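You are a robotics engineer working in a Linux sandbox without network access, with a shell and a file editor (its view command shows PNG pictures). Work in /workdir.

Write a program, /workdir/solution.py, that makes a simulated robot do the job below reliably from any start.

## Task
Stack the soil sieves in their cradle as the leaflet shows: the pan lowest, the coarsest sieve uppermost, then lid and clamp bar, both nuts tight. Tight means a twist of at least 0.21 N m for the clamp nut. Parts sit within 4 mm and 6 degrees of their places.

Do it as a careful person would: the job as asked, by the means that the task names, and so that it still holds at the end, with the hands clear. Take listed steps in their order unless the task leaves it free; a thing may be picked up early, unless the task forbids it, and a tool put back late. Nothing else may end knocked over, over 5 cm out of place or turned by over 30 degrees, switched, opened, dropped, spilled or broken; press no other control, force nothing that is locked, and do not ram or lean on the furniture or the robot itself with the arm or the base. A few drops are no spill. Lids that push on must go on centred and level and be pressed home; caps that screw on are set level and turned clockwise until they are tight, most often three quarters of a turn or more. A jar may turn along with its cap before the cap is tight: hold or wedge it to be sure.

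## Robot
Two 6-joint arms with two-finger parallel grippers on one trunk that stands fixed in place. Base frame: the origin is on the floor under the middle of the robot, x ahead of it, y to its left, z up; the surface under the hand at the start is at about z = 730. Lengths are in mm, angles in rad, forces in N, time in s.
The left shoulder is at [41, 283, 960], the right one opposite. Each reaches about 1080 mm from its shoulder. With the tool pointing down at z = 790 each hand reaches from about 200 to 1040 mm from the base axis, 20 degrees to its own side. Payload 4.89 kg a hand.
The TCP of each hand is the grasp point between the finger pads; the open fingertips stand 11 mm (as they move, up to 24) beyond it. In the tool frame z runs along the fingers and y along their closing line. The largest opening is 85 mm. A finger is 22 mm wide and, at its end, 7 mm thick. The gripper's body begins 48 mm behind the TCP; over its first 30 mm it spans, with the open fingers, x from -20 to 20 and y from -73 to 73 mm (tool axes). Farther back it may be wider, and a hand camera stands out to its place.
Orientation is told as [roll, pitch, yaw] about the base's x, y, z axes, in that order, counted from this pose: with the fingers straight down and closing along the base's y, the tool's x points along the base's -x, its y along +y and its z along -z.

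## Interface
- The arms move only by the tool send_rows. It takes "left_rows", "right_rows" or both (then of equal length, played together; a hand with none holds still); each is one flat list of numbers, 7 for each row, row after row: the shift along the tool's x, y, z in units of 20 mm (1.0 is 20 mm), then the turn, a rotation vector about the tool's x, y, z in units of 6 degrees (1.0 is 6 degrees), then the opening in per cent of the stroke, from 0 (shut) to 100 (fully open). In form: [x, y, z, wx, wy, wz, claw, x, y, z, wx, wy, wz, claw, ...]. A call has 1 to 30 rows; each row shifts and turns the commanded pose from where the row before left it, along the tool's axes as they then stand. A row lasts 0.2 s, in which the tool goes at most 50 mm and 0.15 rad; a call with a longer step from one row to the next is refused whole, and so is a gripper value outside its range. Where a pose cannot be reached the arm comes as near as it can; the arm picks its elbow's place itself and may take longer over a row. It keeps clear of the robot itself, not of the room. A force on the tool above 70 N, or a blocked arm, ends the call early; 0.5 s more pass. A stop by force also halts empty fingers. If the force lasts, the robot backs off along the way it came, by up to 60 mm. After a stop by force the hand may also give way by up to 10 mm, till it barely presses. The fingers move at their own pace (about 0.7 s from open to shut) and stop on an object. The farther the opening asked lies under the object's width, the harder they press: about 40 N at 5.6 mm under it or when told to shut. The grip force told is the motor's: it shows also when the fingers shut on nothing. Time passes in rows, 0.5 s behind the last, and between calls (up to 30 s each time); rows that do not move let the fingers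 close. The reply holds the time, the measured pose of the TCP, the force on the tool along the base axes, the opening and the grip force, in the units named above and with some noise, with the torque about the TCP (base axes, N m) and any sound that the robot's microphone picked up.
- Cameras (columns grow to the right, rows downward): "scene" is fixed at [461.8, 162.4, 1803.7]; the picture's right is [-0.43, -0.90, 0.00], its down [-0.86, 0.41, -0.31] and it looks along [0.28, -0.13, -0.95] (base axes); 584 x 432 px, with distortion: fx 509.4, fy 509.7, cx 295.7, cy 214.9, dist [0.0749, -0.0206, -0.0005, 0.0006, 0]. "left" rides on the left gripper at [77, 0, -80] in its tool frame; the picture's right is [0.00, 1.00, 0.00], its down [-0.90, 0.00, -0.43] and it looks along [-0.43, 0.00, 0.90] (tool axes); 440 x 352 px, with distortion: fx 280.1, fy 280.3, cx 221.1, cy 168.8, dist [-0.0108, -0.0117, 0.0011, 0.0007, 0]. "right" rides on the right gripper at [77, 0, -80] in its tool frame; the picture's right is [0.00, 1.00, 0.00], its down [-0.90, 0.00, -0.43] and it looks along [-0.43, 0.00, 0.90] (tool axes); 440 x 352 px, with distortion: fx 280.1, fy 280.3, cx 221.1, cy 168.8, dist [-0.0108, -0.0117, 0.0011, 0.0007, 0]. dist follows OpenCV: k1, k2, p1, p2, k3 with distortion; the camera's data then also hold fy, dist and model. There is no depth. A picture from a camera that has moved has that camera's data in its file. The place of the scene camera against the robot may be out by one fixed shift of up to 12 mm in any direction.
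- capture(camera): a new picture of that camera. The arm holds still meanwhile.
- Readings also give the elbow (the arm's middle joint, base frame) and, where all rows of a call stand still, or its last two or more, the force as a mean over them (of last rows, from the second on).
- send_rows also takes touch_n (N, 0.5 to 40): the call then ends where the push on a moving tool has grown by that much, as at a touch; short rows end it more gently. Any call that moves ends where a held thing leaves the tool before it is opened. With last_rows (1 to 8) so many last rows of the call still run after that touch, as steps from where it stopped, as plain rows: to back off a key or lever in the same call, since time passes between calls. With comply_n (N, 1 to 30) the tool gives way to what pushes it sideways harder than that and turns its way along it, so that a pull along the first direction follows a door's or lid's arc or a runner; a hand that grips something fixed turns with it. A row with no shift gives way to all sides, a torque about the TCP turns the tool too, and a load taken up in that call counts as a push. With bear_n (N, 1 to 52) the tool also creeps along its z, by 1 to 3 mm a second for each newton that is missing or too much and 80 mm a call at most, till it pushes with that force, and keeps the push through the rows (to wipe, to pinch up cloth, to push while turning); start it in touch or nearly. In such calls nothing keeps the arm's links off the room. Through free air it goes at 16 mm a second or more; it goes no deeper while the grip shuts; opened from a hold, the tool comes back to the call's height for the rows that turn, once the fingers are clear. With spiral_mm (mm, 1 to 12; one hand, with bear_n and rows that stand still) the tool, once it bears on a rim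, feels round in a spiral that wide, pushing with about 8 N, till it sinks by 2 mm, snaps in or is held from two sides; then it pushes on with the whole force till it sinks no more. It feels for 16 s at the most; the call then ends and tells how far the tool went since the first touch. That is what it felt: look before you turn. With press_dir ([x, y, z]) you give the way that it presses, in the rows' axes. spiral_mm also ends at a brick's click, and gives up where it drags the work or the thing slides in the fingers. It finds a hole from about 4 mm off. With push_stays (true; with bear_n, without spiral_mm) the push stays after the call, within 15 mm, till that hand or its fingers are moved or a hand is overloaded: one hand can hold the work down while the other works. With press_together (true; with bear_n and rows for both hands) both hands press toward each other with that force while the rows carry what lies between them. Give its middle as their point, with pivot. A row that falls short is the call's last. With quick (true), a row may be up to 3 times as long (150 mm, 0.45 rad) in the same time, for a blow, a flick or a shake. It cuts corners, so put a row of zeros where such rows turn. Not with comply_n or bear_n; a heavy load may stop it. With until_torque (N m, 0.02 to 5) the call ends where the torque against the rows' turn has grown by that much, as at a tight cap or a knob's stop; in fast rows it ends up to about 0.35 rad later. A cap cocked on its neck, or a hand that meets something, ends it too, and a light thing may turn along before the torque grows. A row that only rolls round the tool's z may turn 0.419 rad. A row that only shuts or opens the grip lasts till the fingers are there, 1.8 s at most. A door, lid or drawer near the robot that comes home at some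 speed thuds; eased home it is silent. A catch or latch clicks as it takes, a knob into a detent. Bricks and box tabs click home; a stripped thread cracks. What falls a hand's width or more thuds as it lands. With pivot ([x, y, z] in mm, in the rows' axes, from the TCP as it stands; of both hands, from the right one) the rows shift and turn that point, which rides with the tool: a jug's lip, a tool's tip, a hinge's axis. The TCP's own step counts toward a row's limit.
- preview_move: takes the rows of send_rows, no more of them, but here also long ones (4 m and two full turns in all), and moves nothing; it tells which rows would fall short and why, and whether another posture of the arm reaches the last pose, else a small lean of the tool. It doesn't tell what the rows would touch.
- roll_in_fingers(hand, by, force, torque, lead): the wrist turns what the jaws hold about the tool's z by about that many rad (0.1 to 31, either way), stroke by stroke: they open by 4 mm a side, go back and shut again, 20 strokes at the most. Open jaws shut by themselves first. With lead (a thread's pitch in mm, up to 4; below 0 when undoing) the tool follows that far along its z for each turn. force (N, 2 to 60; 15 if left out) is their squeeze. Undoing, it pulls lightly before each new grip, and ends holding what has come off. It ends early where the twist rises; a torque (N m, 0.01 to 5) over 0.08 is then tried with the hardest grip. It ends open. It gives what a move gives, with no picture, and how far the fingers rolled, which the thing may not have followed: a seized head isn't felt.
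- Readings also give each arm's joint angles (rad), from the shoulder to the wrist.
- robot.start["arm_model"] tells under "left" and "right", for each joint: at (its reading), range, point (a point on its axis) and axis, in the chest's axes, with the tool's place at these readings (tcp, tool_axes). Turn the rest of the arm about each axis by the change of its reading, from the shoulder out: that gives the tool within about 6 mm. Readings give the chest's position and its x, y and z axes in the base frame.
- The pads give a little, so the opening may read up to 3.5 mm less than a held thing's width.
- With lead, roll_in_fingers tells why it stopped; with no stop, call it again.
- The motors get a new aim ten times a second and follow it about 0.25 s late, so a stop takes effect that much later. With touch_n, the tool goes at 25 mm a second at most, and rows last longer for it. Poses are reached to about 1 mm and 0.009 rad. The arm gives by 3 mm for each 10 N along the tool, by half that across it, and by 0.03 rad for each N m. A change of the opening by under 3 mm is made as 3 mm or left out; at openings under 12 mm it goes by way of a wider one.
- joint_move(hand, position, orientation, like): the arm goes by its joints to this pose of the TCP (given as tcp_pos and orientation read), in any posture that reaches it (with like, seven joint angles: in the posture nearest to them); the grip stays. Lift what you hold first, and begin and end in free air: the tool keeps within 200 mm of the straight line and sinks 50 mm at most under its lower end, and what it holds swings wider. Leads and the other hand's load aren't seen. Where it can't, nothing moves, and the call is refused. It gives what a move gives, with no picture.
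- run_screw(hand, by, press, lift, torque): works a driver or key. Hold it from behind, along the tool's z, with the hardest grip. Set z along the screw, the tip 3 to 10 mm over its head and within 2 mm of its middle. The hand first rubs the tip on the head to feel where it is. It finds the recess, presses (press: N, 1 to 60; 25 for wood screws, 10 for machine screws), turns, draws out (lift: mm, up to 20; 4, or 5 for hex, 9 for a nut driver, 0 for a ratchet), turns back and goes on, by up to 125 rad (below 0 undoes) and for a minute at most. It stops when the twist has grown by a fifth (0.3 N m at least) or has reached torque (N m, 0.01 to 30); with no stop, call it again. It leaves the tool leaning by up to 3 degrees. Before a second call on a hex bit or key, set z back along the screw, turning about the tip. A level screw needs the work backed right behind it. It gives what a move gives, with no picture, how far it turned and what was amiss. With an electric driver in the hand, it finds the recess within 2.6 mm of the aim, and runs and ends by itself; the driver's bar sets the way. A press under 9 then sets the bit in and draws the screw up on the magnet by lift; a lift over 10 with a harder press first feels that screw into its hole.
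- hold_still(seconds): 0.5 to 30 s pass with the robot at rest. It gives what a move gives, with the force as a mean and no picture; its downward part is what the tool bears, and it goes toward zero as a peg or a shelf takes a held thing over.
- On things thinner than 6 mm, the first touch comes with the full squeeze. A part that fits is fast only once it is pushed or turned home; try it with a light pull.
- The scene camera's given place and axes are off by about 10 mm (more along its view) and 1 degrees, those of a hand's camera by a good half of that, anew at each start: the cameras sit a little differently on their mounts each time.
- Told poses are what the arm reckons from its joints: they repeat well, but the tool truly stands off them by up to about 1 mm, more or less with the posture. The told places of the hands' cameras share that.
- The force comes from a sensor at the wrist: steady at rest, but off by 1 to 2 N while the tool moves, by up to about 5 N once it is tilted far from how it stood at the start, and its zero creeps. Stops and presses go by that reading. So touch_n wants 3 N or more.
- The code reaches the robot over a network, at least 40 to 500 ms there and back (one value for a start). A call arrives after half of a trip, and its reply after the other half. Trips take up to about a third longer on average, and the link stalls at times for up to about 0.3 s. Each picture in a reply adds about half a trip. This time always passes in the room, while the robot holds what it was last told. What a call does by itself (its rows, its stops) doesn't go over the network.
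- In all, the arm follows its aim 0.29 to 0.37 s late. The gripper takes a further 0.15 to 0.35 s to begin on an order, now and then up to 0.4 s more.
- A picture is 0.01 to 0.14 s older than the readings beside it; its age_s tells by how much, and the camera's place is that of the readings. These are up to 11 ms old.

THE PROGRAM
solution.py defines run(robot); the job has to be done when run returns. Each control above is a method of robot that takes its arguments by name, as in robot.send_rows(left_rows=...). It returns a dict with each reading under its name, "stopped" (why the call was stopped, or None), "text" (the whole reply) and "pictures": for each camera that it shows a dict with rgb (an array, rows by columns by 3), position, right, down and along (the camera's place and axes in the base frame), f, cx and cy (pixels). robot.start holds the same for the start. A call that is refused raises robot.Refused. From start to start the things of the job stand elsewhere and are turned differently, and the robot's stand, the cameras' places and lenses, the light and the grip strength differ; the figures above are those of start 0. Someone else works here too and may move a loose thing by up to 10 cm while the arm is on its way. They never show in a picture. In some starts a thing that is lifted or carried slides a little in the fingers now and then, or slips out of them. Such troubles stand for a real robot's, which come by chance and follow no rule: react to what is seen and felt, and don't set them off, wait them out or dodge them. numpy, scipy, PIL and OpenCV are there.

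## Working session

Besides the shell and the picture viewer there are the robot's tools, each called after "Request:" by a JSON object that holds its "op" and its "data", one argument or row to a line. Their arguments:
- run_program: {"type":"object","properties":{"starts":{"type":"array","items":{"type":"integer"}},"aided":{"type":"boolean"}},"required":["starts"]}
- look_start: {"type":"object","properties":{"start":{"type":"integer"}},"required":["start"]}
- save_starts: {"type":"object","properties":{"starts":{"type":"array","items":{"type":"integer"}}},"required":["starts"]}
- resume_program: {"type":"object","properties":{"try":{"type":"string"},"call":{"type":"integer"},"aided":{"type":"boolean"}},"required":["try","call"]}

Start 0 reads:
clock: 0.0
left_tcp_pos: [552.0, 217.4, 1042.4]
left_orientation: [0.0, 0.002, 0.002]
left_ft_force: [0.0, 0.0, 0.0]
left_moment: [0.0, 0.0, 0.0]
left_grip_width: 85.0
left_grasp_force: 0.0
left_joint angles: [0.136, 0.084, 0.0, 1.742, 1.826, 1.569, 0.138]
left_elbow: [95.0, 408.1, 1383.1]
right_tcp_pos: [612.7, -247.4, 1068.6]
right_orientation: [0.0, 0.0, 0.0]
right_ft_force: [0.0, 0.0, 0.0]
right_moment: [0.0, 0.0, 0.0]
right_grip_width: 85.0
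right_grasp_force: 0.0
right_joint angles: [0.068, 0.182, 0.0, 1.562, 1.744, 1.571, 0.068]
right_elbow: [136.0, -407.9, 1378.1]
chest position: [0.1, -0.1, 960.1]
chest axes: [[1.0, 0.0, 0.0], [0.0, 1.0, 0.0], [0.0, 0.0, 1.0]]
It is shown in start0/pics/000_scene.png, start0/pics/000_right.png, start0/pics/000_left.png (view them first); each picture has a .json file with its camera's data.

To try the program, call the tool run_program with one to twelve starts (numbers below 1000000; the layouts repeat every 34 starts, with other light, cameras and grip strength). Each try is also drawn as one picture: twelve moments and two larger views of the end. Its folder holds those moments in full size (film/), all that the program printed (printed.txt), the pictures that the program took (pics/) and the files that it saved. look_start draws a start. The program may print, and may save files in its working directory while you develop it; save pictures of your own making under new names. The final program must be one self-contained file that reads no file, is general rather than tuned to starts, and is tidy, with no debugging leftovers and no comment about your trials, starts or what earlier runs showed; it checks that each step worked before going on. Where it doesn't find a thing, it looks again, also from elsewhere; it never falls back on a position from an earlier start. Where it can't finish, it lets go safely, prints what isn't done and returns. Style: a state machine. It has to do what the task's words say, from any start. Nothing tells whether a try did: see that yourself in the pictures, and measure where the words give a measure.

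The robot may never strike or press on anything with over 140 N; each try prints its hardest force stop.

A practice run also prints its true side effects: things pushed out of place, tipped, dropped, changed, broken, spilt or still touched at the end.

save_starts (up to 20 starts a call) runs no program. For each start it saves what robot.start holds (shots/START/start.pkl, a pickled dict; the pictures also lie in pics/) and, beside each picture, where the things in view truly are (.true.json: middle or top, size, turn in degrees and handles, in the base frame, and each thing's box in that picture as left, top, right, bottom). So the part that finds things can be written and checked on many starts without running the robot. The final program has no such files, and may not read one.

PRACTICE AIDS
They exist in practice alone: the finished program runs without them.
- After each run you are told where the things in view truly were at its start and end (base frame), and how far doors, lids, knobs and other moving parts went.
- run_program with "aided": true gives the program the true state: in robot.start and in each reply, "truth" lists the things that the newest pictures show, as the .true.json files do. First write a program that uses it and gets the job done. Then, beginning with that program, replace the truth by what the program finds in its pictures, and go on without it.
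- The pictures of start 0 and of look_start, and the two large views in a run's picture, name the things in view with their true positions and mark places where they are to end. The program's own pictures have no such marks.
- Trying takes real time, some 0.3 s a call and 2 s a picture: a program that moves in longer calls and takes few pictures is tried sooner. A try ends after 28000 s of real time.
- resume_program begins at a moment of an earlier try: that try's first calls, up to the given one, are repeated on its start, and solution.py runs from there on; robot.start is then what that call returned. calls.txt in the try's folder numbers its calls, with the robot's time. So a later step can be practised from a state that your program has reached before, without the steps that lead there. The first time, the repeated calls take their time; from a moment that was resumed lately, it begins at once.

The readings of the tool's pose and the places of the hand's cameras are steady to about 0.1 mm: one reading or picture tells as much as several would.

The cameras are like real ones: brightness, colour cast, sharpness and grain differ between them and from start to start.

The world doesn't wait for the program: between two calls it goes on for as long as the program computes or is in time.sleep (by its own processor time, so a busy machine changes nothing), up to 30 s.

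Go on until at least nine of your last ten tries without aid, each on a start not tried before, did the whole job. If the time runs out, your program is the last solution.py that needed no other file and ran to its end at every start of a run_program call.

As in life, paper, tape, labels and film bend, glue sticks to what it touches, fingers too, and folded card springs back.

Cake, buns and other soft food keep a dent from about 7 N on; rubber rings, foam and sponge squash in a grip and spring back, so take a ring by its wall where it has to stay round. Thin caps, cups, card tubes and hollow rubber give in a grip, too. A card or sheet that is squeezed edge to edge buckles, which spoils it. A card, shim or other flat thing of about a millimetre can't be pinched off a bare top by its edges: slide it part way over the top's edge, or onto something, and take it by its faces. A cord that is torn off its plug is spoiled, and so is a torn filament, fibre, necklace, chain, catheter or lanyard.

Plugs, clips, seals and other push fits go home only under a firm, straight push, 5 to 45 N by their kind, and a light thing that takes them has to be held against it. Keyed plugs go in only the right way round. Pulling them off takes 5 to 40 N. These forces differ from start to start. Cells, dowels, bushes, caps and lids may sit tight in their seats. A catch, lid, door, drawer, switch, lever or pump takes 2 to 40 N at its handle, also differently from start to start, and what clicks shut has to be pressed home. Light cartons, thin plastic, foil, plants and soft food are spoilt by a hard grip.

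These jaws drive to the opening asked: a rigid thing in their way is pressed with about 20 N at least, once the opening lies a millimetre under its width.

```bash
cd /workdir && ls -laR . | head -50 && cat start0/pics/*.json; nproc; free -g; python3 -c "import cv2, numpy, scipy; print(cv2.__version__, numpy.__version__, scipy.__version__)"
```

```text
.:
total 16
drwxr-xr-x  4 agent agent 4096 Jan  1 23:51 .
drwxr-xr-x 22 root  root  4096 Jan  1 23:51 ..
drwxr-xr-x  2 agent agent 4096 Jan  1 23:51 pics
drwxr-xr-x  3 agent agent 4096 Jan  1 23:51 start0

./pics:
total 8
drwxr-xr-x 2 agent agent 4096 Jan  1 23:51 .
drwxr-xr-x 4 agent agent 4096 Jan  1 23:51 ..

./start0:
total 12
drwxr-xr-x 3 agent agent 4096 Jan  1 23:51 .
drwxr-xr-x 4 agent agent 4096 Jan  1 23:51 ..
drwxr-xr-x 2 agent agent 4096 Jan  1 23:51 pics

./start0/pics:
total 776
drwxr-xr-x 2 agent agent   4096 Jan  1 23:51 .
drwxr-xr-x 3 agent agent   4096 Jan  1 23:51 ..
-rw-r--r-- 1 agent agent    272 Jan  1  1970 000_left.json
-rw-r--r-- 1 agent agent 224886 Jan  1  1970 000_left.png
-rw-r--r-- 1 agent agent    273 Jan  1  1970 000_right.json
-rw-r--r-- 1 agent agent 201497 Jan  1  1970 000_right.png
-rw-r--r-- 1 agent agent    275 Jan  1  1970 000_scene.json
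-rw-r--r-- 1 agent agent 340797 Jan  1  1970 000_scene.png
{"position": [475.8, 217.1, 1122.5], "right": [-0.0016, 1.0, -0.0011], "down": [0.9033, 0.0019, 0.429], "along": [0.429, -0.0003, -0.9033], "f": 280.1, "cx": 221.1, "cy": 168.8, "fy": 280.3, "dist": [-0.0108, -0.0117, 0.0011, 0.0007, 0], "model": "radial", "age_s": 0.036}{"position": [536.1, -248.5, 1148.6], "right": [-0.0004, 1.0, 0.0004], "down": [0.9029, 0.0001, 0.4298], "along": [0.4298, 0.0005, -0.9029], "f": 280.1, "cx": 221.1, "cy": 168.8, "fy": 280.3, "dist": [-0.0108, -0.0117, 0.0011, 0.0007, 0], "model": "radial", "age_s": 0.033}{"position": [461.8, 162.4, 1803.7], "right": [-0.4319, -0.9019, 0.0], "down": [-0.8574, 0.4106, -0.3103], "along": [0.2798, -0.134, -0.9506], "f": 509.4, "cx": 295.7, "cy": 214.9, "fy": 509.7, "dist": [0.0749, -0.0206, -0.0005, 0.0006, 0], "model": "radial", "age_s": 0.037}2
               total        used        free      shared  buff/cache   available
Mem:               3           0           3           0           0           3
Swap:              0           0           0
4.12.0 2.3.5 1.16.1
```

View /workdir/start0/pics/000_scene.png

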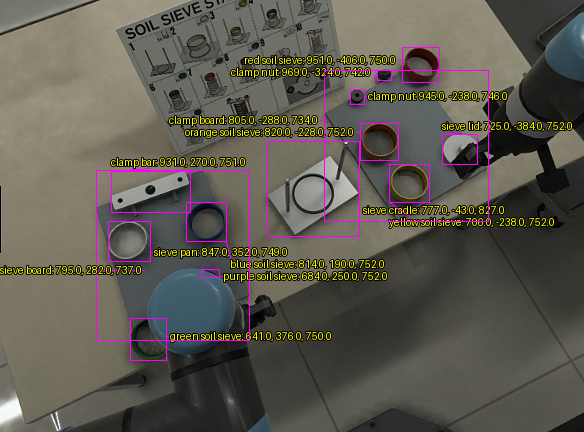

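View /workdir/start0/pics/000_right.png

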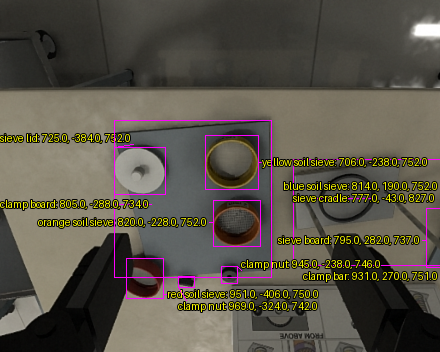

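View /workdir/start0/pics/000_left.png

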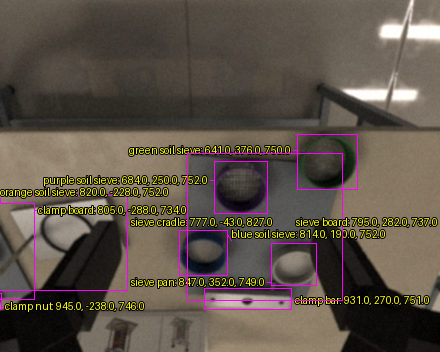

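Request:
{"op": "save_starts", "data": {
  "starts": [0,1,2,3,4,5,6,7,8,9,10,11,12,13,14,15,16,17,18,19]
}}

```text
shots/0: start.pkl, pics/000_scene.true.json, pics/000_right.true.json, pics/000_left.true.json
shots/1: start.pkl, pics/000_scene.true.json, pics/000_right.true.json, pics/000_left.true.json
shots/2: start.pkl, pics/000_scene.true.json, pics/000_right.true.json, pics/000_left.true.json
shots/3: start.pkl, pics/000_scene.true.json, pics/000_right.true.json, pics/000_left.true.json
shots/4: start.pkl, pics/000_scene.true.json, pics/000_right.true.json, pics/000_left.true.json
shots/5: start.pkl, pics/000_scene.true.json, pics/000_right.true.json, pics/000_left.true.json
shots/6: start.pkl, pics/000_scene.true.json, pics/000_right.true.json, pics/000_left.true.json
shots/7: start.pkl, pics/000_scene.true.json, pics/000_right.true.json, pics/000_left.true.json
shots/8: start.pkl, pics/000_scene.true.json, pics/000_right.true.json, pics/000_left.true.json
shots/9: start.pkl, pics/000_scene.true.json, pics/000_right.true.json, pics/000_left.true.json
shots/10: start.pkl, pics/000_scene.true.json, pics/000_right.true.json, pics/000_left.true.json
shots/11: start.pkl, pics/000_scene.true.json, pics/000_right.true.json, pics/000_left.true.json
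shots/12: start.pkl, pics/000_scene.true.json, pics/000_right.true.json, pics/000_left.true.json
shots/13: start.pkl, pics/000_scene.true.json, pics/000_right.true.json, pics/000_left.true.json
shots/14: start.pkl, pics/000_scene.true.json, pics/000_right.true.json, pics/000_left.true.json
shots/15: start.pkl, pics/000_scene.true.json, pics/000_right.true.json, pics/000_left.true.json
shots/16: start.pkl, pics/000_scene.true.json, pics/000_right.true.json, pics/000_left.true.json
shots/17: start.pkl, pics/000_scene.true.json, pics/000_right.true.json, pics/000_left.true.json
shots/18: start.pkl, pics/000_scene.true.json, pics/000_right.true.json, pics/000_left.true.json
shots/19: start.pkl, pics/000_scene.true.json, pics/000_right.true.json, pics/000_left.true.json
```

```bash
cd /workdir && ls shots/0 shots/0/pics; cat shots/0/pics/000_scene.true.json; echo; python3 -c "
import pickle
s=pickle.load(open('shots/0/start.pkl','rb'))
for k,v in s.items():
    if k=='pictures':
        for c,p in v.items(): print(c,{a:(b if a!='rgb' else b.shape) for a,b in p.items()})
    else: print(k,repr(v))
"
```

```text
shots/0:
pics
start.pkl

shots/0/pics:
000_left.json
000_left.png
000_left.true.json
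000_right.json
000_right.png
000_right.true.json
000_scene.json
000_scene.png
000_scene.true.json
{"time_s": 0.0, "things": [{"name": "sieve cradle", "centre": [777.0, -43.0, 827.0], "size": [170.0, 110.0, 195.0], "yaw": -81.0, "tilt": 0, "foot_top_z": [730.0, 925.0], "box": [267, 141, 359, 236]}, {"name": "sieve pan", "centre": [847.0, 352.0, 749.0], "size": [80.0, 80.0, 22.0], "yaw": -67.0, "tilt": 0, "foot_top_z": [738.0, 760.0], "box": [108, 221, 150, 261]}, {"name": "yellow soil sieve", "centre": [706.0, -238.0, 752.0], "size": [80.0, 80.0, 28.0], "yaw": -76.0, "tilt": 0, "foot_top_z": [738.0, 766.0], "box": [389, 164, 429, 202]}, {"name": "blue soil sieve", "centre": [814.0, 190.0, 752.0], "size": [80.0, 80.0, 28.0], "yaw": 5.0, "tilt": 0, "foot_top_z": [738.0, 766.0], "box": [186, 202, 226, 241]}, {"name": "red soil sieve", "centre": [951.0, -406.0, 750.0], "size": [80.0, 80.0, 28.0], "yaw": 134.0, "tilt": 10, "foot_top_z": [726.0, 774.0], "box": [402, 47, 439, 82]}, {"name": "green soil sieve", "centre": [641.0, 376.0, 750.0], "size": [80.0, 80.0, 28.0], "yaw": -49.0, "tilt": 11, "foot_top_z": [726.0, 775.0], "box": [130, 318, 166, 360]}, {"name": "orange soil sieve", "centre": [820.0, -228.0, 752.0], "size": [80.0, 80.0, 28.0], "yaw": -93.0, "tilt": 0, "foot_top_z": [738.0, 766.0], "box": [360, 123, 398, 160]}, {"name": "purple soil sieve", "centre": [684.0, 250.0, 752.0], "size": [80.0, 80.0, 28.0], "yaw": -91.0, "tilt": 0, "foot_top_z": [738.0, 766.0], "box": [201, 269, 219, 277]}, {"name": "sieve lid", "centre": [725.0, -384.0, 752.0], "size": [80.0, 80.0, 29.0], "yaw": 106.0, "tilt": 0, "foot_top_z": [738.0, 767.0], "box": [442, 134, 477, 164]}, {"name": "clamp bar", "centre": [931.0, 270.0, 751.0], "size": [164.0, 34.0, 12.0], "yaw": -94.0, "tilt": 0, "foot_top_z":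 [745.0, 757.0], "box": [111, 171, 190, 212]}, {"name": "clamp nut", "centre": [945.0, -238.0, 746.0], "size": [30.0, 30.0, 16.0], "yaw": 154.0, "tilt": 0, "foot_top_z": [738.0, 754.0], "box": [350, 89, 364, 104]}, {"name": "clamp nut", "centre": [969.0, -324.0, 742.0], "size": [30.0, 30.0, 16.0], "yaw": -122.0, "tilt": 37, "foot_top_z": [723.0, 760.0], "box": [377, 70, 391, 80]}, {"name": "clamp board", "centre": [805.0, -288.0, 734.0], "size": [240.0, 300.0, 8.0], "yaw": -85.0, "tilt": 0, "foot_top_z": [730.0, 738.0], "box": [324, 70, 488, 221]}, {"name": "sieve board", "centre": [795.0, 282.0, 737.0], "size": [240.0, 300.0, 15.0], "yaw": -94.0, "tilt": 0, "foot_top_z": [730.0, 745.0], "box": [96, 170, 249, 340]}]}
stopped None
text 'clock: 0.0\nleft_tcp_pos: [552.0, 217.4, 1042.4]\nleft_orientation: [0.0, 0.002, 0.002]\nleft_ft_force: [0.0, 0.0, 0.0]\nleft_moment: [0.0, 0.0, 0.0]\nleft_grip_width: 85.0\nleft_grasp_force: 0.0\nleft_joint angles: [0.136, 0.084, 0.0, 1.742, 1.826, 1.569, 0.138]\nleft_elbow: [95.0, 408.1, 1383.1]\nright_tcp_pos: [612.7, -247.4, 1068.6]\nright_orientation: [0.0, 0.0, 0.0]\nright_ft_force: [0.0, 0.0, 0.0]\nright_moment: [0.0, 0.0, 0.0]\nright_grip_width: 85.0\nright_grasp_force: 0.0\nright_joint angles: [0.068, 0.182, 0.0, 1.562, 1.744, 1.571, 0.068]\nright_elbow: [136.0, -407.9, 1378.1]\nchest position: [0.1, -0.1, 960.1]\nchest axes: [[1.0, 0.0, 0.0], [0.0, 1.0, 0.0], [0.0, 0.0, 1.0]]'
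clock 0.0
left_tcp_pos [552.0, 217.4, 1042.4]
left_orientation [0.0, 0.002, 0.002]
left_ft_force [0.0, 0.0, 0.0]
left_moment [0.0, 0.0, 0.0]
left_grip_width 85.0
left_grasp_force 0.0
left_joint angles [0.136, 0.084, 0.0, 1.742, 1.826, 1.569, 0.138]
left_elbow [95.0, 408.1, 1383.1]
right_tcp_pos [612.7, -247.4, 1068.6]
right_orientation [0.0, 0.0, 0.0]
right_ft_force [0.0, 0.0, 0.0]
right_moment [0.0, 0.0, 0.0]
right_grip_width 85.0
right_grasp_force 0.0
right_joint angles [0.068, 0.182, 0.0, 1.562, 1.744, 1.571, 0.068]
right_elbow [136.0, -407.9, 1378.1]
chest position [0.1, -0.1, 960.1]
chest axes [[1.0, 0.0, 0.0], [0.0, 1.0, 0.0], [0.0, 0.0, 1.0]]
scene {'position': array([ 461.8,  162.4, 1803.7]), 'right': array([-0.4319, -0.9019,  0.    ]), 'down': array([-0.8574,  0.4106, -0.3103]), 'along': array([ 0.2798, -0.134 , -0.9506]), 'f': 509.4, 'cx': 295.7, 'cy': 214.9, 'fy': 509.7, 'dist': array([ 0.0749, -0.0206, -0.0005,  0.0006,  0.    ]), 'model': 'radial', 'age_s': 0.037, 'rgb': (432, 584, 3)}
right {'position': array([ 536.1, -248.5, 1148.6]), 'right': array([-4.e-04,  1.e+00,  4.e-04]), 'down': array([9.029e-01, 1.000e-04, 4.298e-01]), 'along': array([ 4.298e-01,  5.000e-04, -9.029e-01]), 'f': 280.1, 'cx': 221.1, 'cy': 168.8, 'fy': 280.3, 'dist': array([-0.0108, -0.0117,  0.0011,  0.0007,  0.    ]), 'model': 'radial', 'age_s': 0.033, 'rgb': (352, 440, 3)}
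left {'position': array([ 475.8,  217.1, 1122.5]), 'right': array([-0.0016,  1.    , -0.0011]), 'down': array([0.9033, 0.0019, 0.429 ]), 'along': array([ 4.290e-01, -3.000e-04, -9.033e-01]), 'f': 280.1, 'cx': 221.1, 'cy': 168.8, 'fy': 280.3, 'dist': array([-0.0108, -0.0117,  0.0011,  0.0007,  0.    ]), 'model': 'radial', 'age_s': 0.036, 'rgb': (352, 440, 3)}
arm_model {'left': {'at': [0.13561, 0.0843, 0.0, 1.74184, 1.82527, 1.56975, 0.13718], 'range': [[-2.96706, 2.96706], [-1.65806, 1.95477], [0.0, 0.0], [0.03491, 2.86234], [-1.15192, 4.76475], [-2.96706, 2.96706], [-3.05433, 3.05433]], 'point': [[60.0, 420.0, 0.0], [41.4, 283.3, 0.0], [41.4, 283.3, 0.0], [94.5, 408.2, 423.5], [470.3, 357.0, 324.5], [453.2, 231.1, 324.5], [552.1, 217.5, 224.4]], 'axis': [[0.0, 0.0, -1.0], [0.1352, 0.9908, 0.0], [0.0, 0.0, 0.0], [0.1352, 0.9908, 0.0], [-0.1352, -0.9908, 0.0], [0.9908, -0.1352, -0.0009], [0.001, 0.0009, 1.0]], 'slides': [False, False, False, False, False, False, False], 'tcp': [552.0, 217.4, 82.4], 'tool_axes': [[-1.0, -0.0016, 0.001], [-0.0016, 1.0, -0.0009], [-0.001, -0.0009, -1.0]]}, 'right': {'at': [0.06859, 0.18221, 0.0, 1.5612, 1.74323, 1.57027, 0.06807], 'range': [[-2.96706, 2.96706], [-1.65806, 1.95477], [0.0, 0.0], [0.03491, 2.86234], [-1.15192, 4.76475], [-2.96706, 2.96706], [-3.05433, 3.05433]], 'point': [[60.0, -420.0, 0.0], [50.5, -282.3, 0.0], [50.5, -282.3, 0.0], [136.4, -407.7, 418.0], [521.6, -381.3, 350.6], [512.9, -254.6, 350.6], [612.7, -247.7, 250.6]], 'axis': [[0.0, 0.0, 1.0], [-0.0685, 0.9976, 0.0], [0.0, 0.0, 0.0], [-0.0685, 0.9976, 0.0], [0.0685, -0.9976, 0.0], [-0.9976, -0.0685, 0.0003], [-0.0003, 0.0005, -1.0]], 'slides': [False, False, False, False, False, False, False], 'tcp': [612.6, -247.6, 108.6], 'tool_axes': [[-1.0, -0.0006, 0.0003], [-0.0006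, 1.0, 0.0005], [-0.0003, 0.0005, -1.0]]}}
```

Request:
{"op": "save_starts", "data": {
  "starts": [20,21,22,23]
}}

```text
shots/20: start.pkl, pics/000_scene.true.json, pics/000_right.true.json, pics/000_left.true.json
shots/21: start.pkl, pics/000_scene.true.json, pics/000_right.true.json, pics/000_left.true.json
shots/22: start.pkl, pics/000_scene.true.json, pics/000_right.true.json, pics/000_left.true.json
shots/23: start.pkl, pics/000_scene.true.json, pics/000_right.true.json, pics/000_left.true.json
```

```bash
cd /workdir && mkdir -p tmp && cat > tmp/mont.py <<'E'
import sys, cv2, numpy as np
def mont(files, out, cols=3, scale=1.0):
    ims=[cv2.imread(f) for f in files]
    ims=[cv2.resize(i,None,fx=scale,fy=scale,interpolation=cv2.INTER_CUBIC) for i in ims]
    h=max(i.shape[0] for i in ims); w=max(i.shape[1] for i in ims)
    rows=(len(ims)+cols-1)//cols
    M=np.zeros((rows*h,cols*w,3),np.uint8)
    for k,i in enumerate(ims):
        M[k//cols*h:k//cols*h+i.shape[0],k%cols*w:k%cols*w+i.shape[1]]=i
    cv2.imwrite(out,M)
if __name__=='__main__':
    mont(sys.argv[4:],sys.argv[1],int(sys.argv[2]),float(sys.argv[3]))
E
python3 tmp/mont.py tmp/a.png 1 2.5 shots/0/pics/000_scene.png
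python3 tmp/mont.py tmp/b.png 3 1 shots/{1,2,3,4,5,6,7,8,9}/pics/000_scene.png
python3 - <<'E'
import json
for s in range(24):
    T={}
    print('---',s)
    L=[]
    for c in ['scene','left','right']:
        for t in json.load(open(f'/workdir/shots/{s}/pics/000_{c}.true.json'))['things']:
            T[(t['name'],tuple(t['centre']))]=t
    if s<8:
      for k,t in sorted(T.items()): print(t['name'],t['centre'],t['size'],t['yaw'],t['tilt'])
    else:
      print([(t['name'],t['tilt']) for k,t in sorted(T.items()) if 'soil' in t['name'] or t['tilt']], len(T))
E
```

```text
--- 0
blue soil sieve [814.0, 190.0, 752.0] [80.0, 80.0, 28.0] 5.0 0
clamp bar [931.0, 270.0, 751.0] [164.0, 34.0, 12.0] -94.0 0
clamp board [805.0, -288.0, 734.0] [240.0, 300.0, 8.0] -85.0 0
clamp nut [945.0, -238.0, 746.0] [30.0, 30.0, 16.0] 154.0 0
clamp nut [969.0, -324.0, 742.0] [30.0, 30.0, 16.0] -122.0 37
green soil sieve [641.0, 376.0, 750.0] [80.0, 80.0, 28.0] -49.0 11
orange soil sieve [820.0, -228.0, 752.0] [80.0, 80.0, 28.0] -93.0 0
purple soil sieve [684.0, 250.0, 752.0] [80.0, 80.0, 28.0] -91.0 0
red soil sieve [951.0, -406.0, 750.0] [80.0, 80.0, 28.0] 134.0 10
sieve board [795.0, 282.0, 737.0] [240.0, 300.0, 15.0] -94.0 0
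sieve cradle [777.0, -43.0, 827.0] [170.0, 110.0, 195.0] -81.0 0
sieve lid [725.0, -384.0, 752.0] [80.0, 80.0, 29.0] 106.0 0
sieve pan [847.0, 352.0, 749.0] [80.0, 80.0, 22.0] -67.0 0
yellow soil sieve [706.0, -238.0, 752.0] [80.0, 80.0, 28.0] -76.0 0
--- 1
blue soil sieve [810.0, 132.0, 752.0] [80.0, 80.0, 28.0] -95.0 0
clamp bar [911.0, 179.0, 750.0] [164.0, 34.0, 12.0] -79.0 6
clamp board [804.0, -330.0, 734.0] [240.0, 300.0, 8.0] -95.0 0
clamp nut [951.0, -232.0, 746.0] [30.0, 30.0, 16.0] -73.0 0
clamp nut [967.0, -316.0, 741.0] [30.0, 30.0, 16.0] 13.0 31
green soil sieve [679.0, 278.0, 752.0] [80.0, 80.0, 28.0] -147.0 0
orange soil sieve [829.0, -274.0, 752.0] [80.0, 80.0, 28.0] -103.0 0
purple soil sieve [698.0, 137.0, 752.0] [80.0, 80.0, 28.0] 68.0 0
red soil sieve [850.0, -426.0, 752.0] [80.0, 80.0, 28.0] 137.0 0
sieve board [807.0, 244.0, 737.0] [240.0, 300.0, 15.0] -94.0 0
sieve cradle [860.0, -37.0, 827.0] [170.0, 110.0, 195.0] 51.0 0
sieve lid [665.0, -431.0, 752.0] [80.0, 80.0, 29.0] -45.0 0
sieve pan [838.0, 368.0, 748.0] [80.0, 80.0, 22.0] -110.0 11
yellow soil sieve [678.0, -309.0, 752.0] [80.0, 80.0, 28.0] -163.0 0
--- 2
blue soil sieve [873.0, 283.0, 752.0] [80.0, 80.0, 28.0] 17.0 0
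clamp bar [981.0, 252.0, 746.0] [164.0, 34.0, 12.0] -100.0 6
clamp nut [877.0, -337.0, 746.0] [30.0, 30.0, 16.0] -40.0 0
clamp nut [899.0, -119.0, 742.0] [30.0, 30.0, 16.0] 141.0 36
green soil sieve [833.0, 467.0, 752.0] [80.0, 80.0, 28.0] -175.0 0
orange soil sieve [873.0, -229.0, 752.0] [80.0, 80.0, 28.0] -98.0 0
purple soil sieve [691.0, 239.0, 750.0] [80.0, 80.0, 28.0] 81.0 11
red soil sieve [982.0, -382.0, 750.0] [80.0, 80.0, 28.0] 118.0 10
sieve board [850.0, 350.0, 737.0] [240.0, 300.0, 15.0] -90.0 0
sieve cradle [822.0, 55.0, 827.0] [170.0, 110.0, 195.0] -171.0 0
sieve lid [724.0, -312.0, 752.0] [80.0, 80.0, 29.0] -80.0 0
sieve pan [939.0, 457.0, 749.0] [80.0, 80.0, 22.0] -107.0 0
yellow soil sieve [689.0, -151.0, 750.0] [80.0, 80.0, 28.0] 0.0 10
--- 3
blue soil sieve [811.0, 159.0, 752.0] [80.0, 80.0, 28.0] -108.0 0
clamp bar [913.0, 302.0, 747.0] [164.0, 34.0, 12.0] -86.0 6
clamp nut [830.0, -322.0, 746.0] [30.0, 30.0, 16.0] -93.0 0
clamp nut [911.0, -360.0, 746.0] [30.0, 30.0, 16.0] -75.0 0
green soil sieve [675.0, 331.0, 752.0] [80.0, 80.0, 28.0] -125.0 1
orange soil sieve [929.0, -232.0, 750.0] [80.0, 80.0, 28.0] 95.0 11
purple soil sieve [683.0, 155.0, 752.0] [80.0, 80.0, 28.0] -75.0 0
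red soil sieve [908.0, -477.0, 752.0] [80.0, 80.0, 28.0] 92.0 0
sieve board [795.0, 218.0, 737.0] [240.0, 300.0, 15.0] -94.0 0
sieve cradle [763.0, -48.0, 827.0] [170.0, 110.0, 195.0] 139.0 0
sieve lid [688.0, -429.0, 752.0] [80.0, 80.0, 29.0] 94.0 0
sieve pan [820.0, 274.0, 749.0] [80.0, 80.0, 22.0] -94.0 0
yellow soil sieve [723.0, -240.0, 751.0] [80.0, 80.0, 28.0] 147.0 12
--- 4
blue soil sieve [817.0, 207.0, 752.0] [80.0, 80.0, 28.0] -106.0 0
clamp bar [938.0, 364.0, 746.0] [164.0, 34.0, 12.0] -106.0 6
clamp board [811.0, -283.0, 734.0] [240.0, 300.0, 8.0] -87.0 0
clamp nut [906.0, -175.0, 746.0] [30.0, 30.0, 16.0] 118.0 0
clamp nut [926.0, -232.0, 746.0] [30.0, 30.0, 16.0] -119.0 0
green soil sieve [656.0, 349.0, 752.0] [80.0, 80.0, 28.0] 108.0 0
orange soil sieve [828.0, -224.0, 752.0] [80.0, 80.0, 28.0] -95.0 0
purple soil sieve [653.0, 208.0, 752.0] [80.0, 80.0, 28.0] 154.0 0
red soil sieve [845.0, -388.0, 752.0] [80.0, 80.0, 28.0] -170.0 0
sieve board [798.0, 266.0, 737.0] [240.0, 300.0, 15.0] -92.0 0
sieve cradle [874.0, -2.0, 827.0] [170.0, 110.0, 195.0] -5.0 0
sieve lid [720.0, -373.0, 752.0] [80.0, 80.0, 29.0] -131.0 0
sieve pan [820.0, 323.0, 749.0] [80.0, 80.0, 22.0] -92.0 0
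yellow soil sieve [704.0, -205.0, 752.0] [80.0, 80.0, 28.0] -25.0 0
--- 5
blue soil sieve [863.0, 232.0, 752.0] [80.0, 80.0, 28.0] 123.0 0
clamp bar [951.0, 412.0, 743.0] [164.0, 34.0, 12.0] 167.0 5
clamp board [800.0, -300.0, 734.0] [240.0, 300.0, 8.0] -90.0 0
clamp nut [809.0, -353.0, 746.0] [30.0, 30.0, 16.0] 135.0 0
clamp nut [859.0, -281.0, 746.0] [30.0, 30.0, 16.0] -91.0 0
green soil sieve [700.0, 391.0, 752.0] [80.0, 80.0, 28.0] 95.0 0
orange soil sieve [838.0, -170.0, 750.0] [80.0, 80.0, 28.0] 127.0 11
purple soil sieve [703.0, 249.0, 752.0] [80.0, 80.0, 28.0] -90.0 0
red soil sieve [918.0, -429.0, 750.0] [80.0, 80.0, 28.0] -76.0 11
sieve board [796.0, 311.0, 737.0] [240.0, 300.0, 15.0] -87.0 0
sieve cradle [780.0, 39.0, 827.0] [170.0, 110.0, 195.0] -114.0 0
sieve lid [688.0, -396.0, 752.0] [80.0, 80.0, 29.0] 31.0 0
sieve pan [813.0, 370.0, 749.0] [80.0, 80.0, 22.0] -87.0 0
yellow soil sieve [709.0, -200.0, 752.0] [80.0, 80.0, 28.0] -41.0 0
--- 6
blue soil sieve [833.0, 266.0, 752.0] [80.0, 80.0, 28.0] -2.0 0
clamp bar [908.0, 385.0, 750.0] [164.0, 34.0, 12.0] 104.0 6
clamp board [800.0, -300.0, 734.0] [240.0, 300.0, 8.0] -90.0 0
clamp nut [933.0, -396.0, 746.0] [30.0, 30.0, 16.0] -155.0 0
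clamp nut [961.0, -204.0, 741.0] [30.0, 30.0, 16.0] -72.0 28
green soil sieve [686.0, 380.0, 752.0] [80.0, 80.0, 28.0] 129.0 0
orange soil sieve [820.0, -242.0, 752.0] [80.0, 80.0, 28.0] -98.0 0
purple soil sieve [671.0, 178.0, 752.0] [80.0, 80.0, 28.0] -164.0 1
red soil sieve [843.0, -425.0, 751.0] [80.0, 80.0, 28.0] 127.0 12
sieve board [792.0, 310.0, 737.0] [240.0, 300.0, 15.0] -83.0 0
sieve cradle [877.0, -58.0, 827.0] [170.0, 110.0, 195.0] -125.0 0
sieve lid [694.0, -397.0, 752.0] [80.0, 80.0, 29.0] 50.0 0
sieve pan [804.0, 370.0, 749.0] [80.0, 80.0, 22.0] -83.0 0
yellow soil sieve [643.0, -218.0, 751.0] [80.0, 80.0, 28.0] 130.0 12
--- 7
blue soil sieve [836.0, 193.0, 752.0] [80.0, 80.0, 28.0] -99.0 0
clamp bar [931.0, 259.0, 751.0] [164.0, 34.0, 12.0] -85.0 0
clamp board [800.0, -350.0, 734.0] [240.0, 300.0, 8.0] -90.0 0
clamp nut [725.0, -317.0, 746.0] [30.0, 30.0, 16.0] -180.0 0
clamp nut [941.0, -245.0, 746.0] [30.0, 30.0, 16.0] -112.0 0
green soil sieve [682.0, 335.0, 752.0] [80.0, 80.0, 28.0] 167.0 0
orange soil sieve [826.0, -253.0, 752.0] [80.0, 80.0, 28.0] -147.0 0
purple soil sieve [672.0, 131.0, 752.0] [80.0, 80.0, 28.0] 143.0 1
red soil sieve [820.0, -408.0, 752.0] [80.0, 80.0, 28.0] -85.0 0
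sieve board [811.0, 249.0, 737.0] [240.0, 300.0, 15.0] -85.0 0
sieve cradle [874.0, 6.0, 827.0] [170.0, 110.0, 195.0] 25.0 0
sieve lid [642.0, -478.0, 751.0] [80.0, 80.0, 29.0] 31.0 11
sieve pan [826.0, 308.0, 749.0] [80.0, 80.0, 22.0] -85.0 0
yellow soil sieve [691.0, -218.0, 750.0] [80.0, 80.0, 28.0] -53.0 11
--- 8
[('blue soil sieve', 0), ('clamp bar', 5), ('green soil sieve', 0), ('orange soil sieve', 0), ('purple soil sieve', 0), ('red soil sieve', 0), ('yellow soil sieve', 12)] 14
--- 9
[('blue soil sieve', 0), ('clamp bar', 6), ('clamp nut', 9), ('green soil sieve', 0), ('orange soil sieve', 0), ('purple soil sieve', 11), ('red soil sieve', 0), ('yellow soil sieve', 0)] 14
--- 10
[('blue soil sieve', 0), ('green soil sieve', 0), ('orange soil sieve', 0), ('purple soil sieve', 0), ('red soil sieve', 0), ('yellow soil sieve', 0)] 14
--- 11
[('blue soil sieve', 0), ('clamp bar', 6), ('green soil sieve', 1), ('orange soil sieve', 0), ('purple soil sieve', 0), ('red soil sieve', 13), ('sieve lid', 13), ('yellow soil sieve', 0)] 14
--- 12
[('blue soil sieve', 0), ('clamp bar', 5), ('clamp nut', 38), ('green soil sieve', 0), ('orange soil sieve', 0), ('purple soil sieve', 12), ('red soil sieve', 0), ('yellow soil sieve', 0)] 14
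--- 13
[('blue soil sieve', 13), ('green soil sieve', 1), ('orange soil sieve', 0), ('purple soil sieve', 13), ('red soil sieve', 0), ('sieve lid', 11), ('yellow soil sieve', 0)] 13
--- 14
[('blue soil sieve', 0), ('green soil sieve', 0), ('orange soil sieve', 0), ('purple soil sieve', 0), ('red soil sieve', 0), ('yellow soil sieve', 0)] 14
--- 15
[('blue soil sieve', 0), ('clamp bar', 8), ('green soil sieve', 1), ('orange soil sieve', 0), ('purple soil sieve', 0), ('red soil sieve', 0), ('yellow soil sieve', 13)] 14
--- 16
[('blue soil sieve', 0), ('green soil sieve', 1), ('orange soil sieve', 0), ('purple soil sieve', 0), ('red soil sieve', 13), ('sieve pan', 11), ('yellow soil sieve', 0)] 14
--- 17
[('blue soil sieve', 0), ('clamp bar', 6), ('green soil sieve', 0), ('orange soil sieve', 0), ('purple soil sieve', 1), ('red soil sieve', 0), ('yellow soil sieve', 0)] 14
--- 18
[('blue soil sieve', 0), ('clamp bar', 6), ('green soil sieve', 0), ('orange soil sieve', 0), ('purple soil sieve', 1), ('red soil sieve', 0), ('yellow soil sieve', 0)] 14
--- 19
[('blue soil sieve', 0), ('clamp bar', 6), ('green soil sieve', 0), ('orange soil sieve', 0), ('purple soil sieve', 11), ('red soil sieve', 0), ('yellow soil sieve', 0)] 14
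--- 20
[('blue soil sieve', 0), ('clamp nut', 30), ('green soil sieve', 11), ('orange soil sieve', 0), ('purple soil sieve', 0), ('red soil sieve', 0), ('yellow soil sieve', 0)] 13
--- 21
[('blue soil sieve', 0), ('clamp bar', 22), ('clamp nut', 28), ('green soil sieve', 14), ('orange soil sieve', 13), ('purple soil sieve', 1), ('red soil sieve', 0), ('yellow soil sieve', 0)] 13
--- 22
[('blue soil sieve', 0), ('clamp nut', 8), ('green soil sieve', 0), ('orange soil sieve', 0), ('purple soil sieve', 0), ('red soil sieve', 0), ('sieve lid', 10), ('yellow soil sieve', 13)] 14
--- 23
[('blue soil sieve', 0), ('green soil sieve', 10), ('orange soil sieve', 0), ('purple soil sieve', 0), ('red soil sieve', 0), ('yellow soil sieve', 0)] 13
```

View /workdir/tmp/a.png

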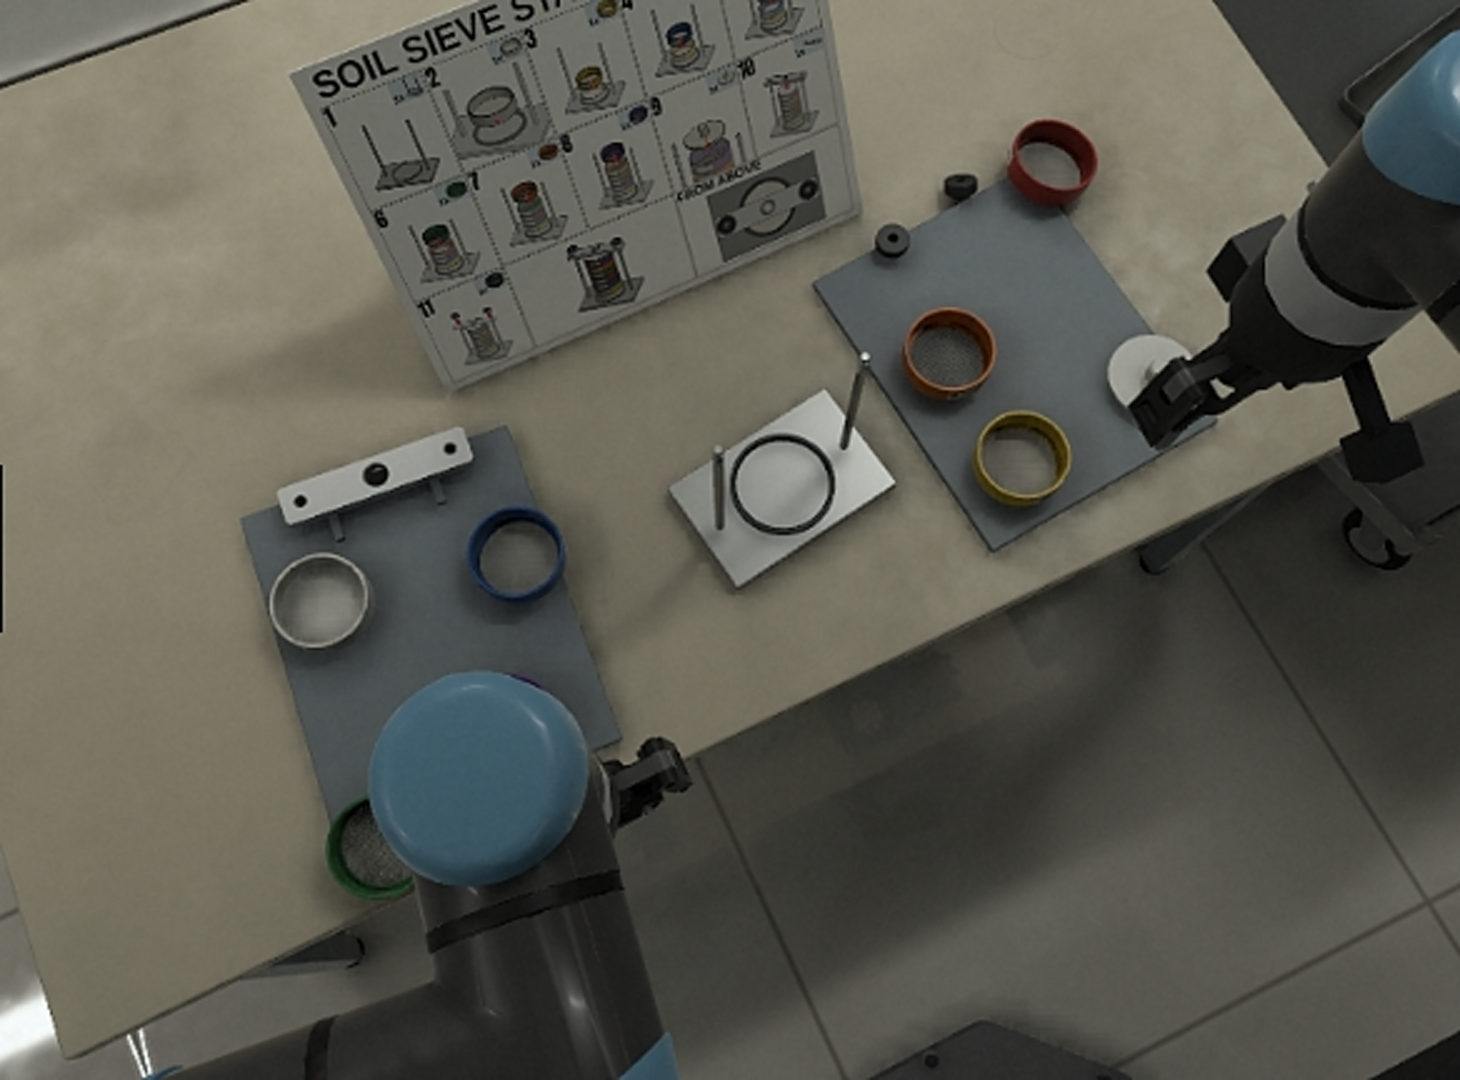

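View /workdir/tmp/b.png

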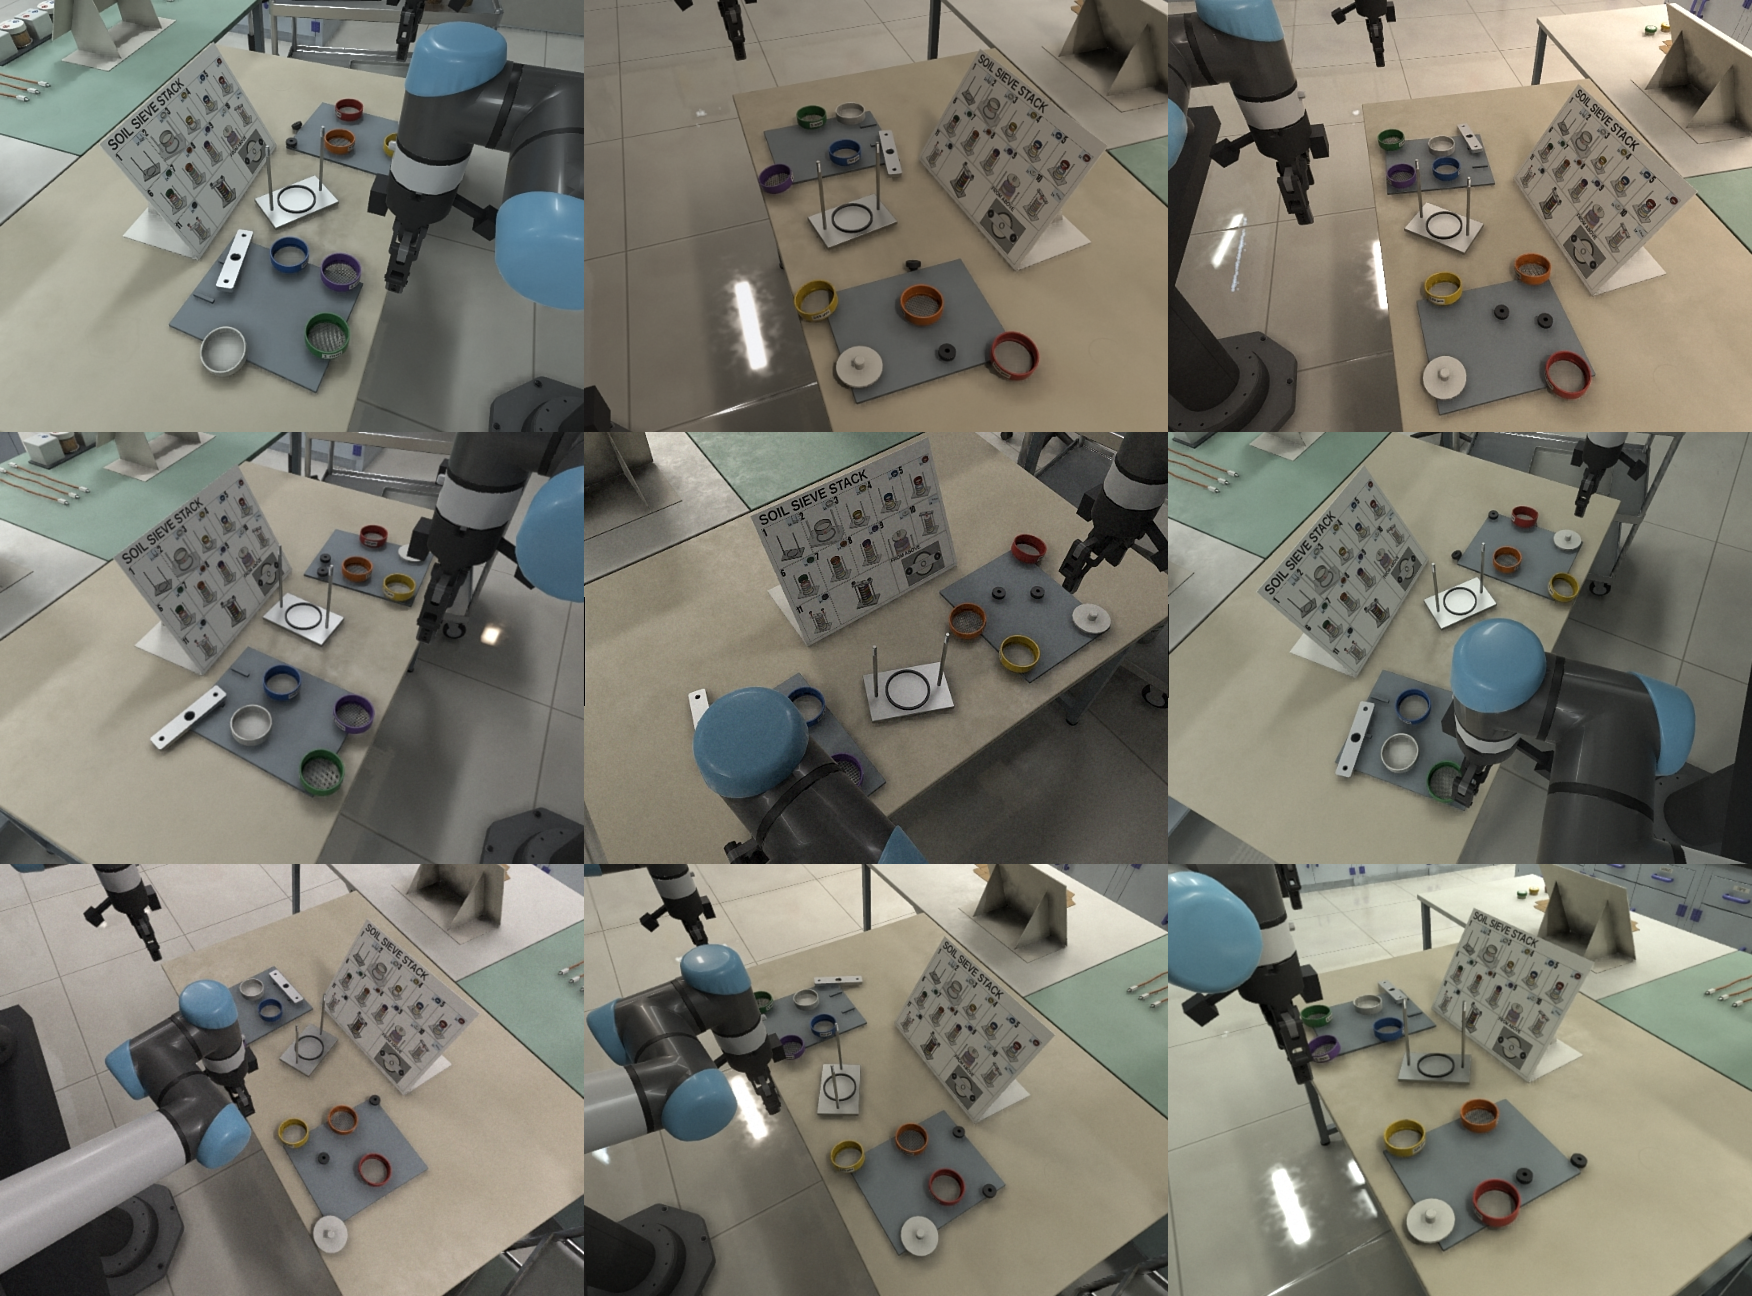

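```bash
cd /workdir && cat > tmp/base.py <<'E'
import numpy as np, cv2, pickle
from scipy.spatial.transform import Rotation as Rot
R0=np.diag([-1.,1.,-1.])
def ori2R(o): return Rot.from_euler('xyz',o).as_matrix()@R0
def R2ori(R): return Rot.from_matrix(R@R0).as_euler('xyz')
class Bot:
    def __init__(s,robot):
        s.r=robot; s.last=robot.start; s.grip={'left':100.,'right':100.}; s.n=0
    def pose(s,h): return np.array(s.last[h+'_tcp_pos'],float),ori2R(s.last[h+'_orientation'])
    def rows(s,h,p,R,g=None,step=40.,rstep=0.13):
        p0,Ra=s.pose(h); g=s.grip[h] if g is None else g
        rv=Rot.from_matrix(Ra.T@R).as_rotvec(); d=np.array(p)-p0
        n=int(max(1,np.ceil(np.linalg.norm(d)/step),np.ceil(np.linalg.norm(rv)/rstep)))
        out=[];Rc=Ra
        for i in range(n):
            out.append(list(Rc.T@d/n/20)+list(rv/n/np.radians(6))+[g])
            Rc=Rc@Rot.from_rotvec(rv/n).as_matrix()
        s.grip[h]=g
        return out
    def move(s,h,p,R,g=None,step=40.,**kw):
        rows=s.rows(h,p,R,g,step)
        for i in range(0,len(rows),30):
            s.last=s.r.send_rows(**{h+'_rows':[float(v) for r in rows[i:i+30] for v in r]},**kw)
            if s.last['stopped']: print('STOP',s.last['stopped']); break
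        q,Q=s.pose(h)
        print(h,'to',np.round(p,1),'err',np.round(q-p,1),np.round(Rot.from_matrix(Q@R.T).as_rotvec(),3),'F',s.last[h+'_ft_force'],'t',s.last['clock'],list(s.last.get('pictures',{}).keys()))
        return s.last
    def cap(s,c,name=None):
        r=s.r.capture(camera=c); pic=r['pictures'][c]; s.n+=1
        pickle.dump(r,open(f'cap_{s.n:03d}_{name or c}.pkl','wb'))
        return r
E
cat tmp/base.py > solution.py; cat >> solution.py <<'E'
def run(robot):
    b=Bot(robot)
    print(robot.start.keys())
    T={t['name']:t for t in robot.start['truth']} if isinstance(robot.start['truth'],list) else None
    print(robot.start['truth'])
    r=b.move('left',[560,350,1050],ori2R([0,0,0]))
    print(r['text'])
    print(r.keys())
    # leaflet
    b.move('right',[780,-60,1050],ori2R([0,-0.6,0]))
    r=b.cap('right'); print(r['text'],r.keys())
    b.move('right',[900,-120,1030],ori2R([0,-0.6,0]))
    b.cap('right')
    b.move('right',[900,40,1030],ori2R([0,-0.6,0]))
    b.cap('right')
    b.move('right',[920,-40,930],ori2R([0,-0.6,0])) if False else None
    b.move('right',[740,-43,980],ori2R([0,0,0]))
    b.cap('right')
    b.move('right',[640,-43,900],ori2R([0,-0.6,0]))
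    b.cap('right')
    b.move('right',[640,-238,900],ori2R([0,0,0]))
    b.move('right',[706,-238,820],ori2R([0,0,0]))
    b.cap('right')
    b.move('right',[640,-238,800],ori2R([0,-0.7,0]))
    b.cap('right')
    b.move('right',[680,-384,810],ori2R([0,-0.7,0]))
    b.cap('right')
    b.move('right',[725,-384,820],ori2R([0,0,0]))
    b.cap('right')
    b.move('right',[945,-238,820],ori2R([0,0,0]))
    b.move('right',[945,-238,785],ori2R([0,0,0]))
    b.cap('right')
    b.move('right',[945,-300,820],ori2R([0,0,0]))
    b.move('right',[955,-324,785],ori2R([0,-0.3,0]))
    b.cap('right')
    b.move('right',[945,-390,850],ori2R([0,0,0]))
    b.cap('right')
    b.move('left',[847,352,820],ori2R([0,0,0]))
    b.cap('left')
    b.move('left',[931,270,820],ori2R([0,0,0]))
    b.cap('left')
    b.move('left',[890,270,810],ori2R([0,-0.6,0]))
    b.cap('left')
    b.move('left',[684,250,820],ori2R([0,0,0]))
    b.cap('left')
    b.move('left',[641,376,820],ori2R([0,0,0]))
    b.cap('left')
    b.cap('scene')
E
```

```text
(no output)
```

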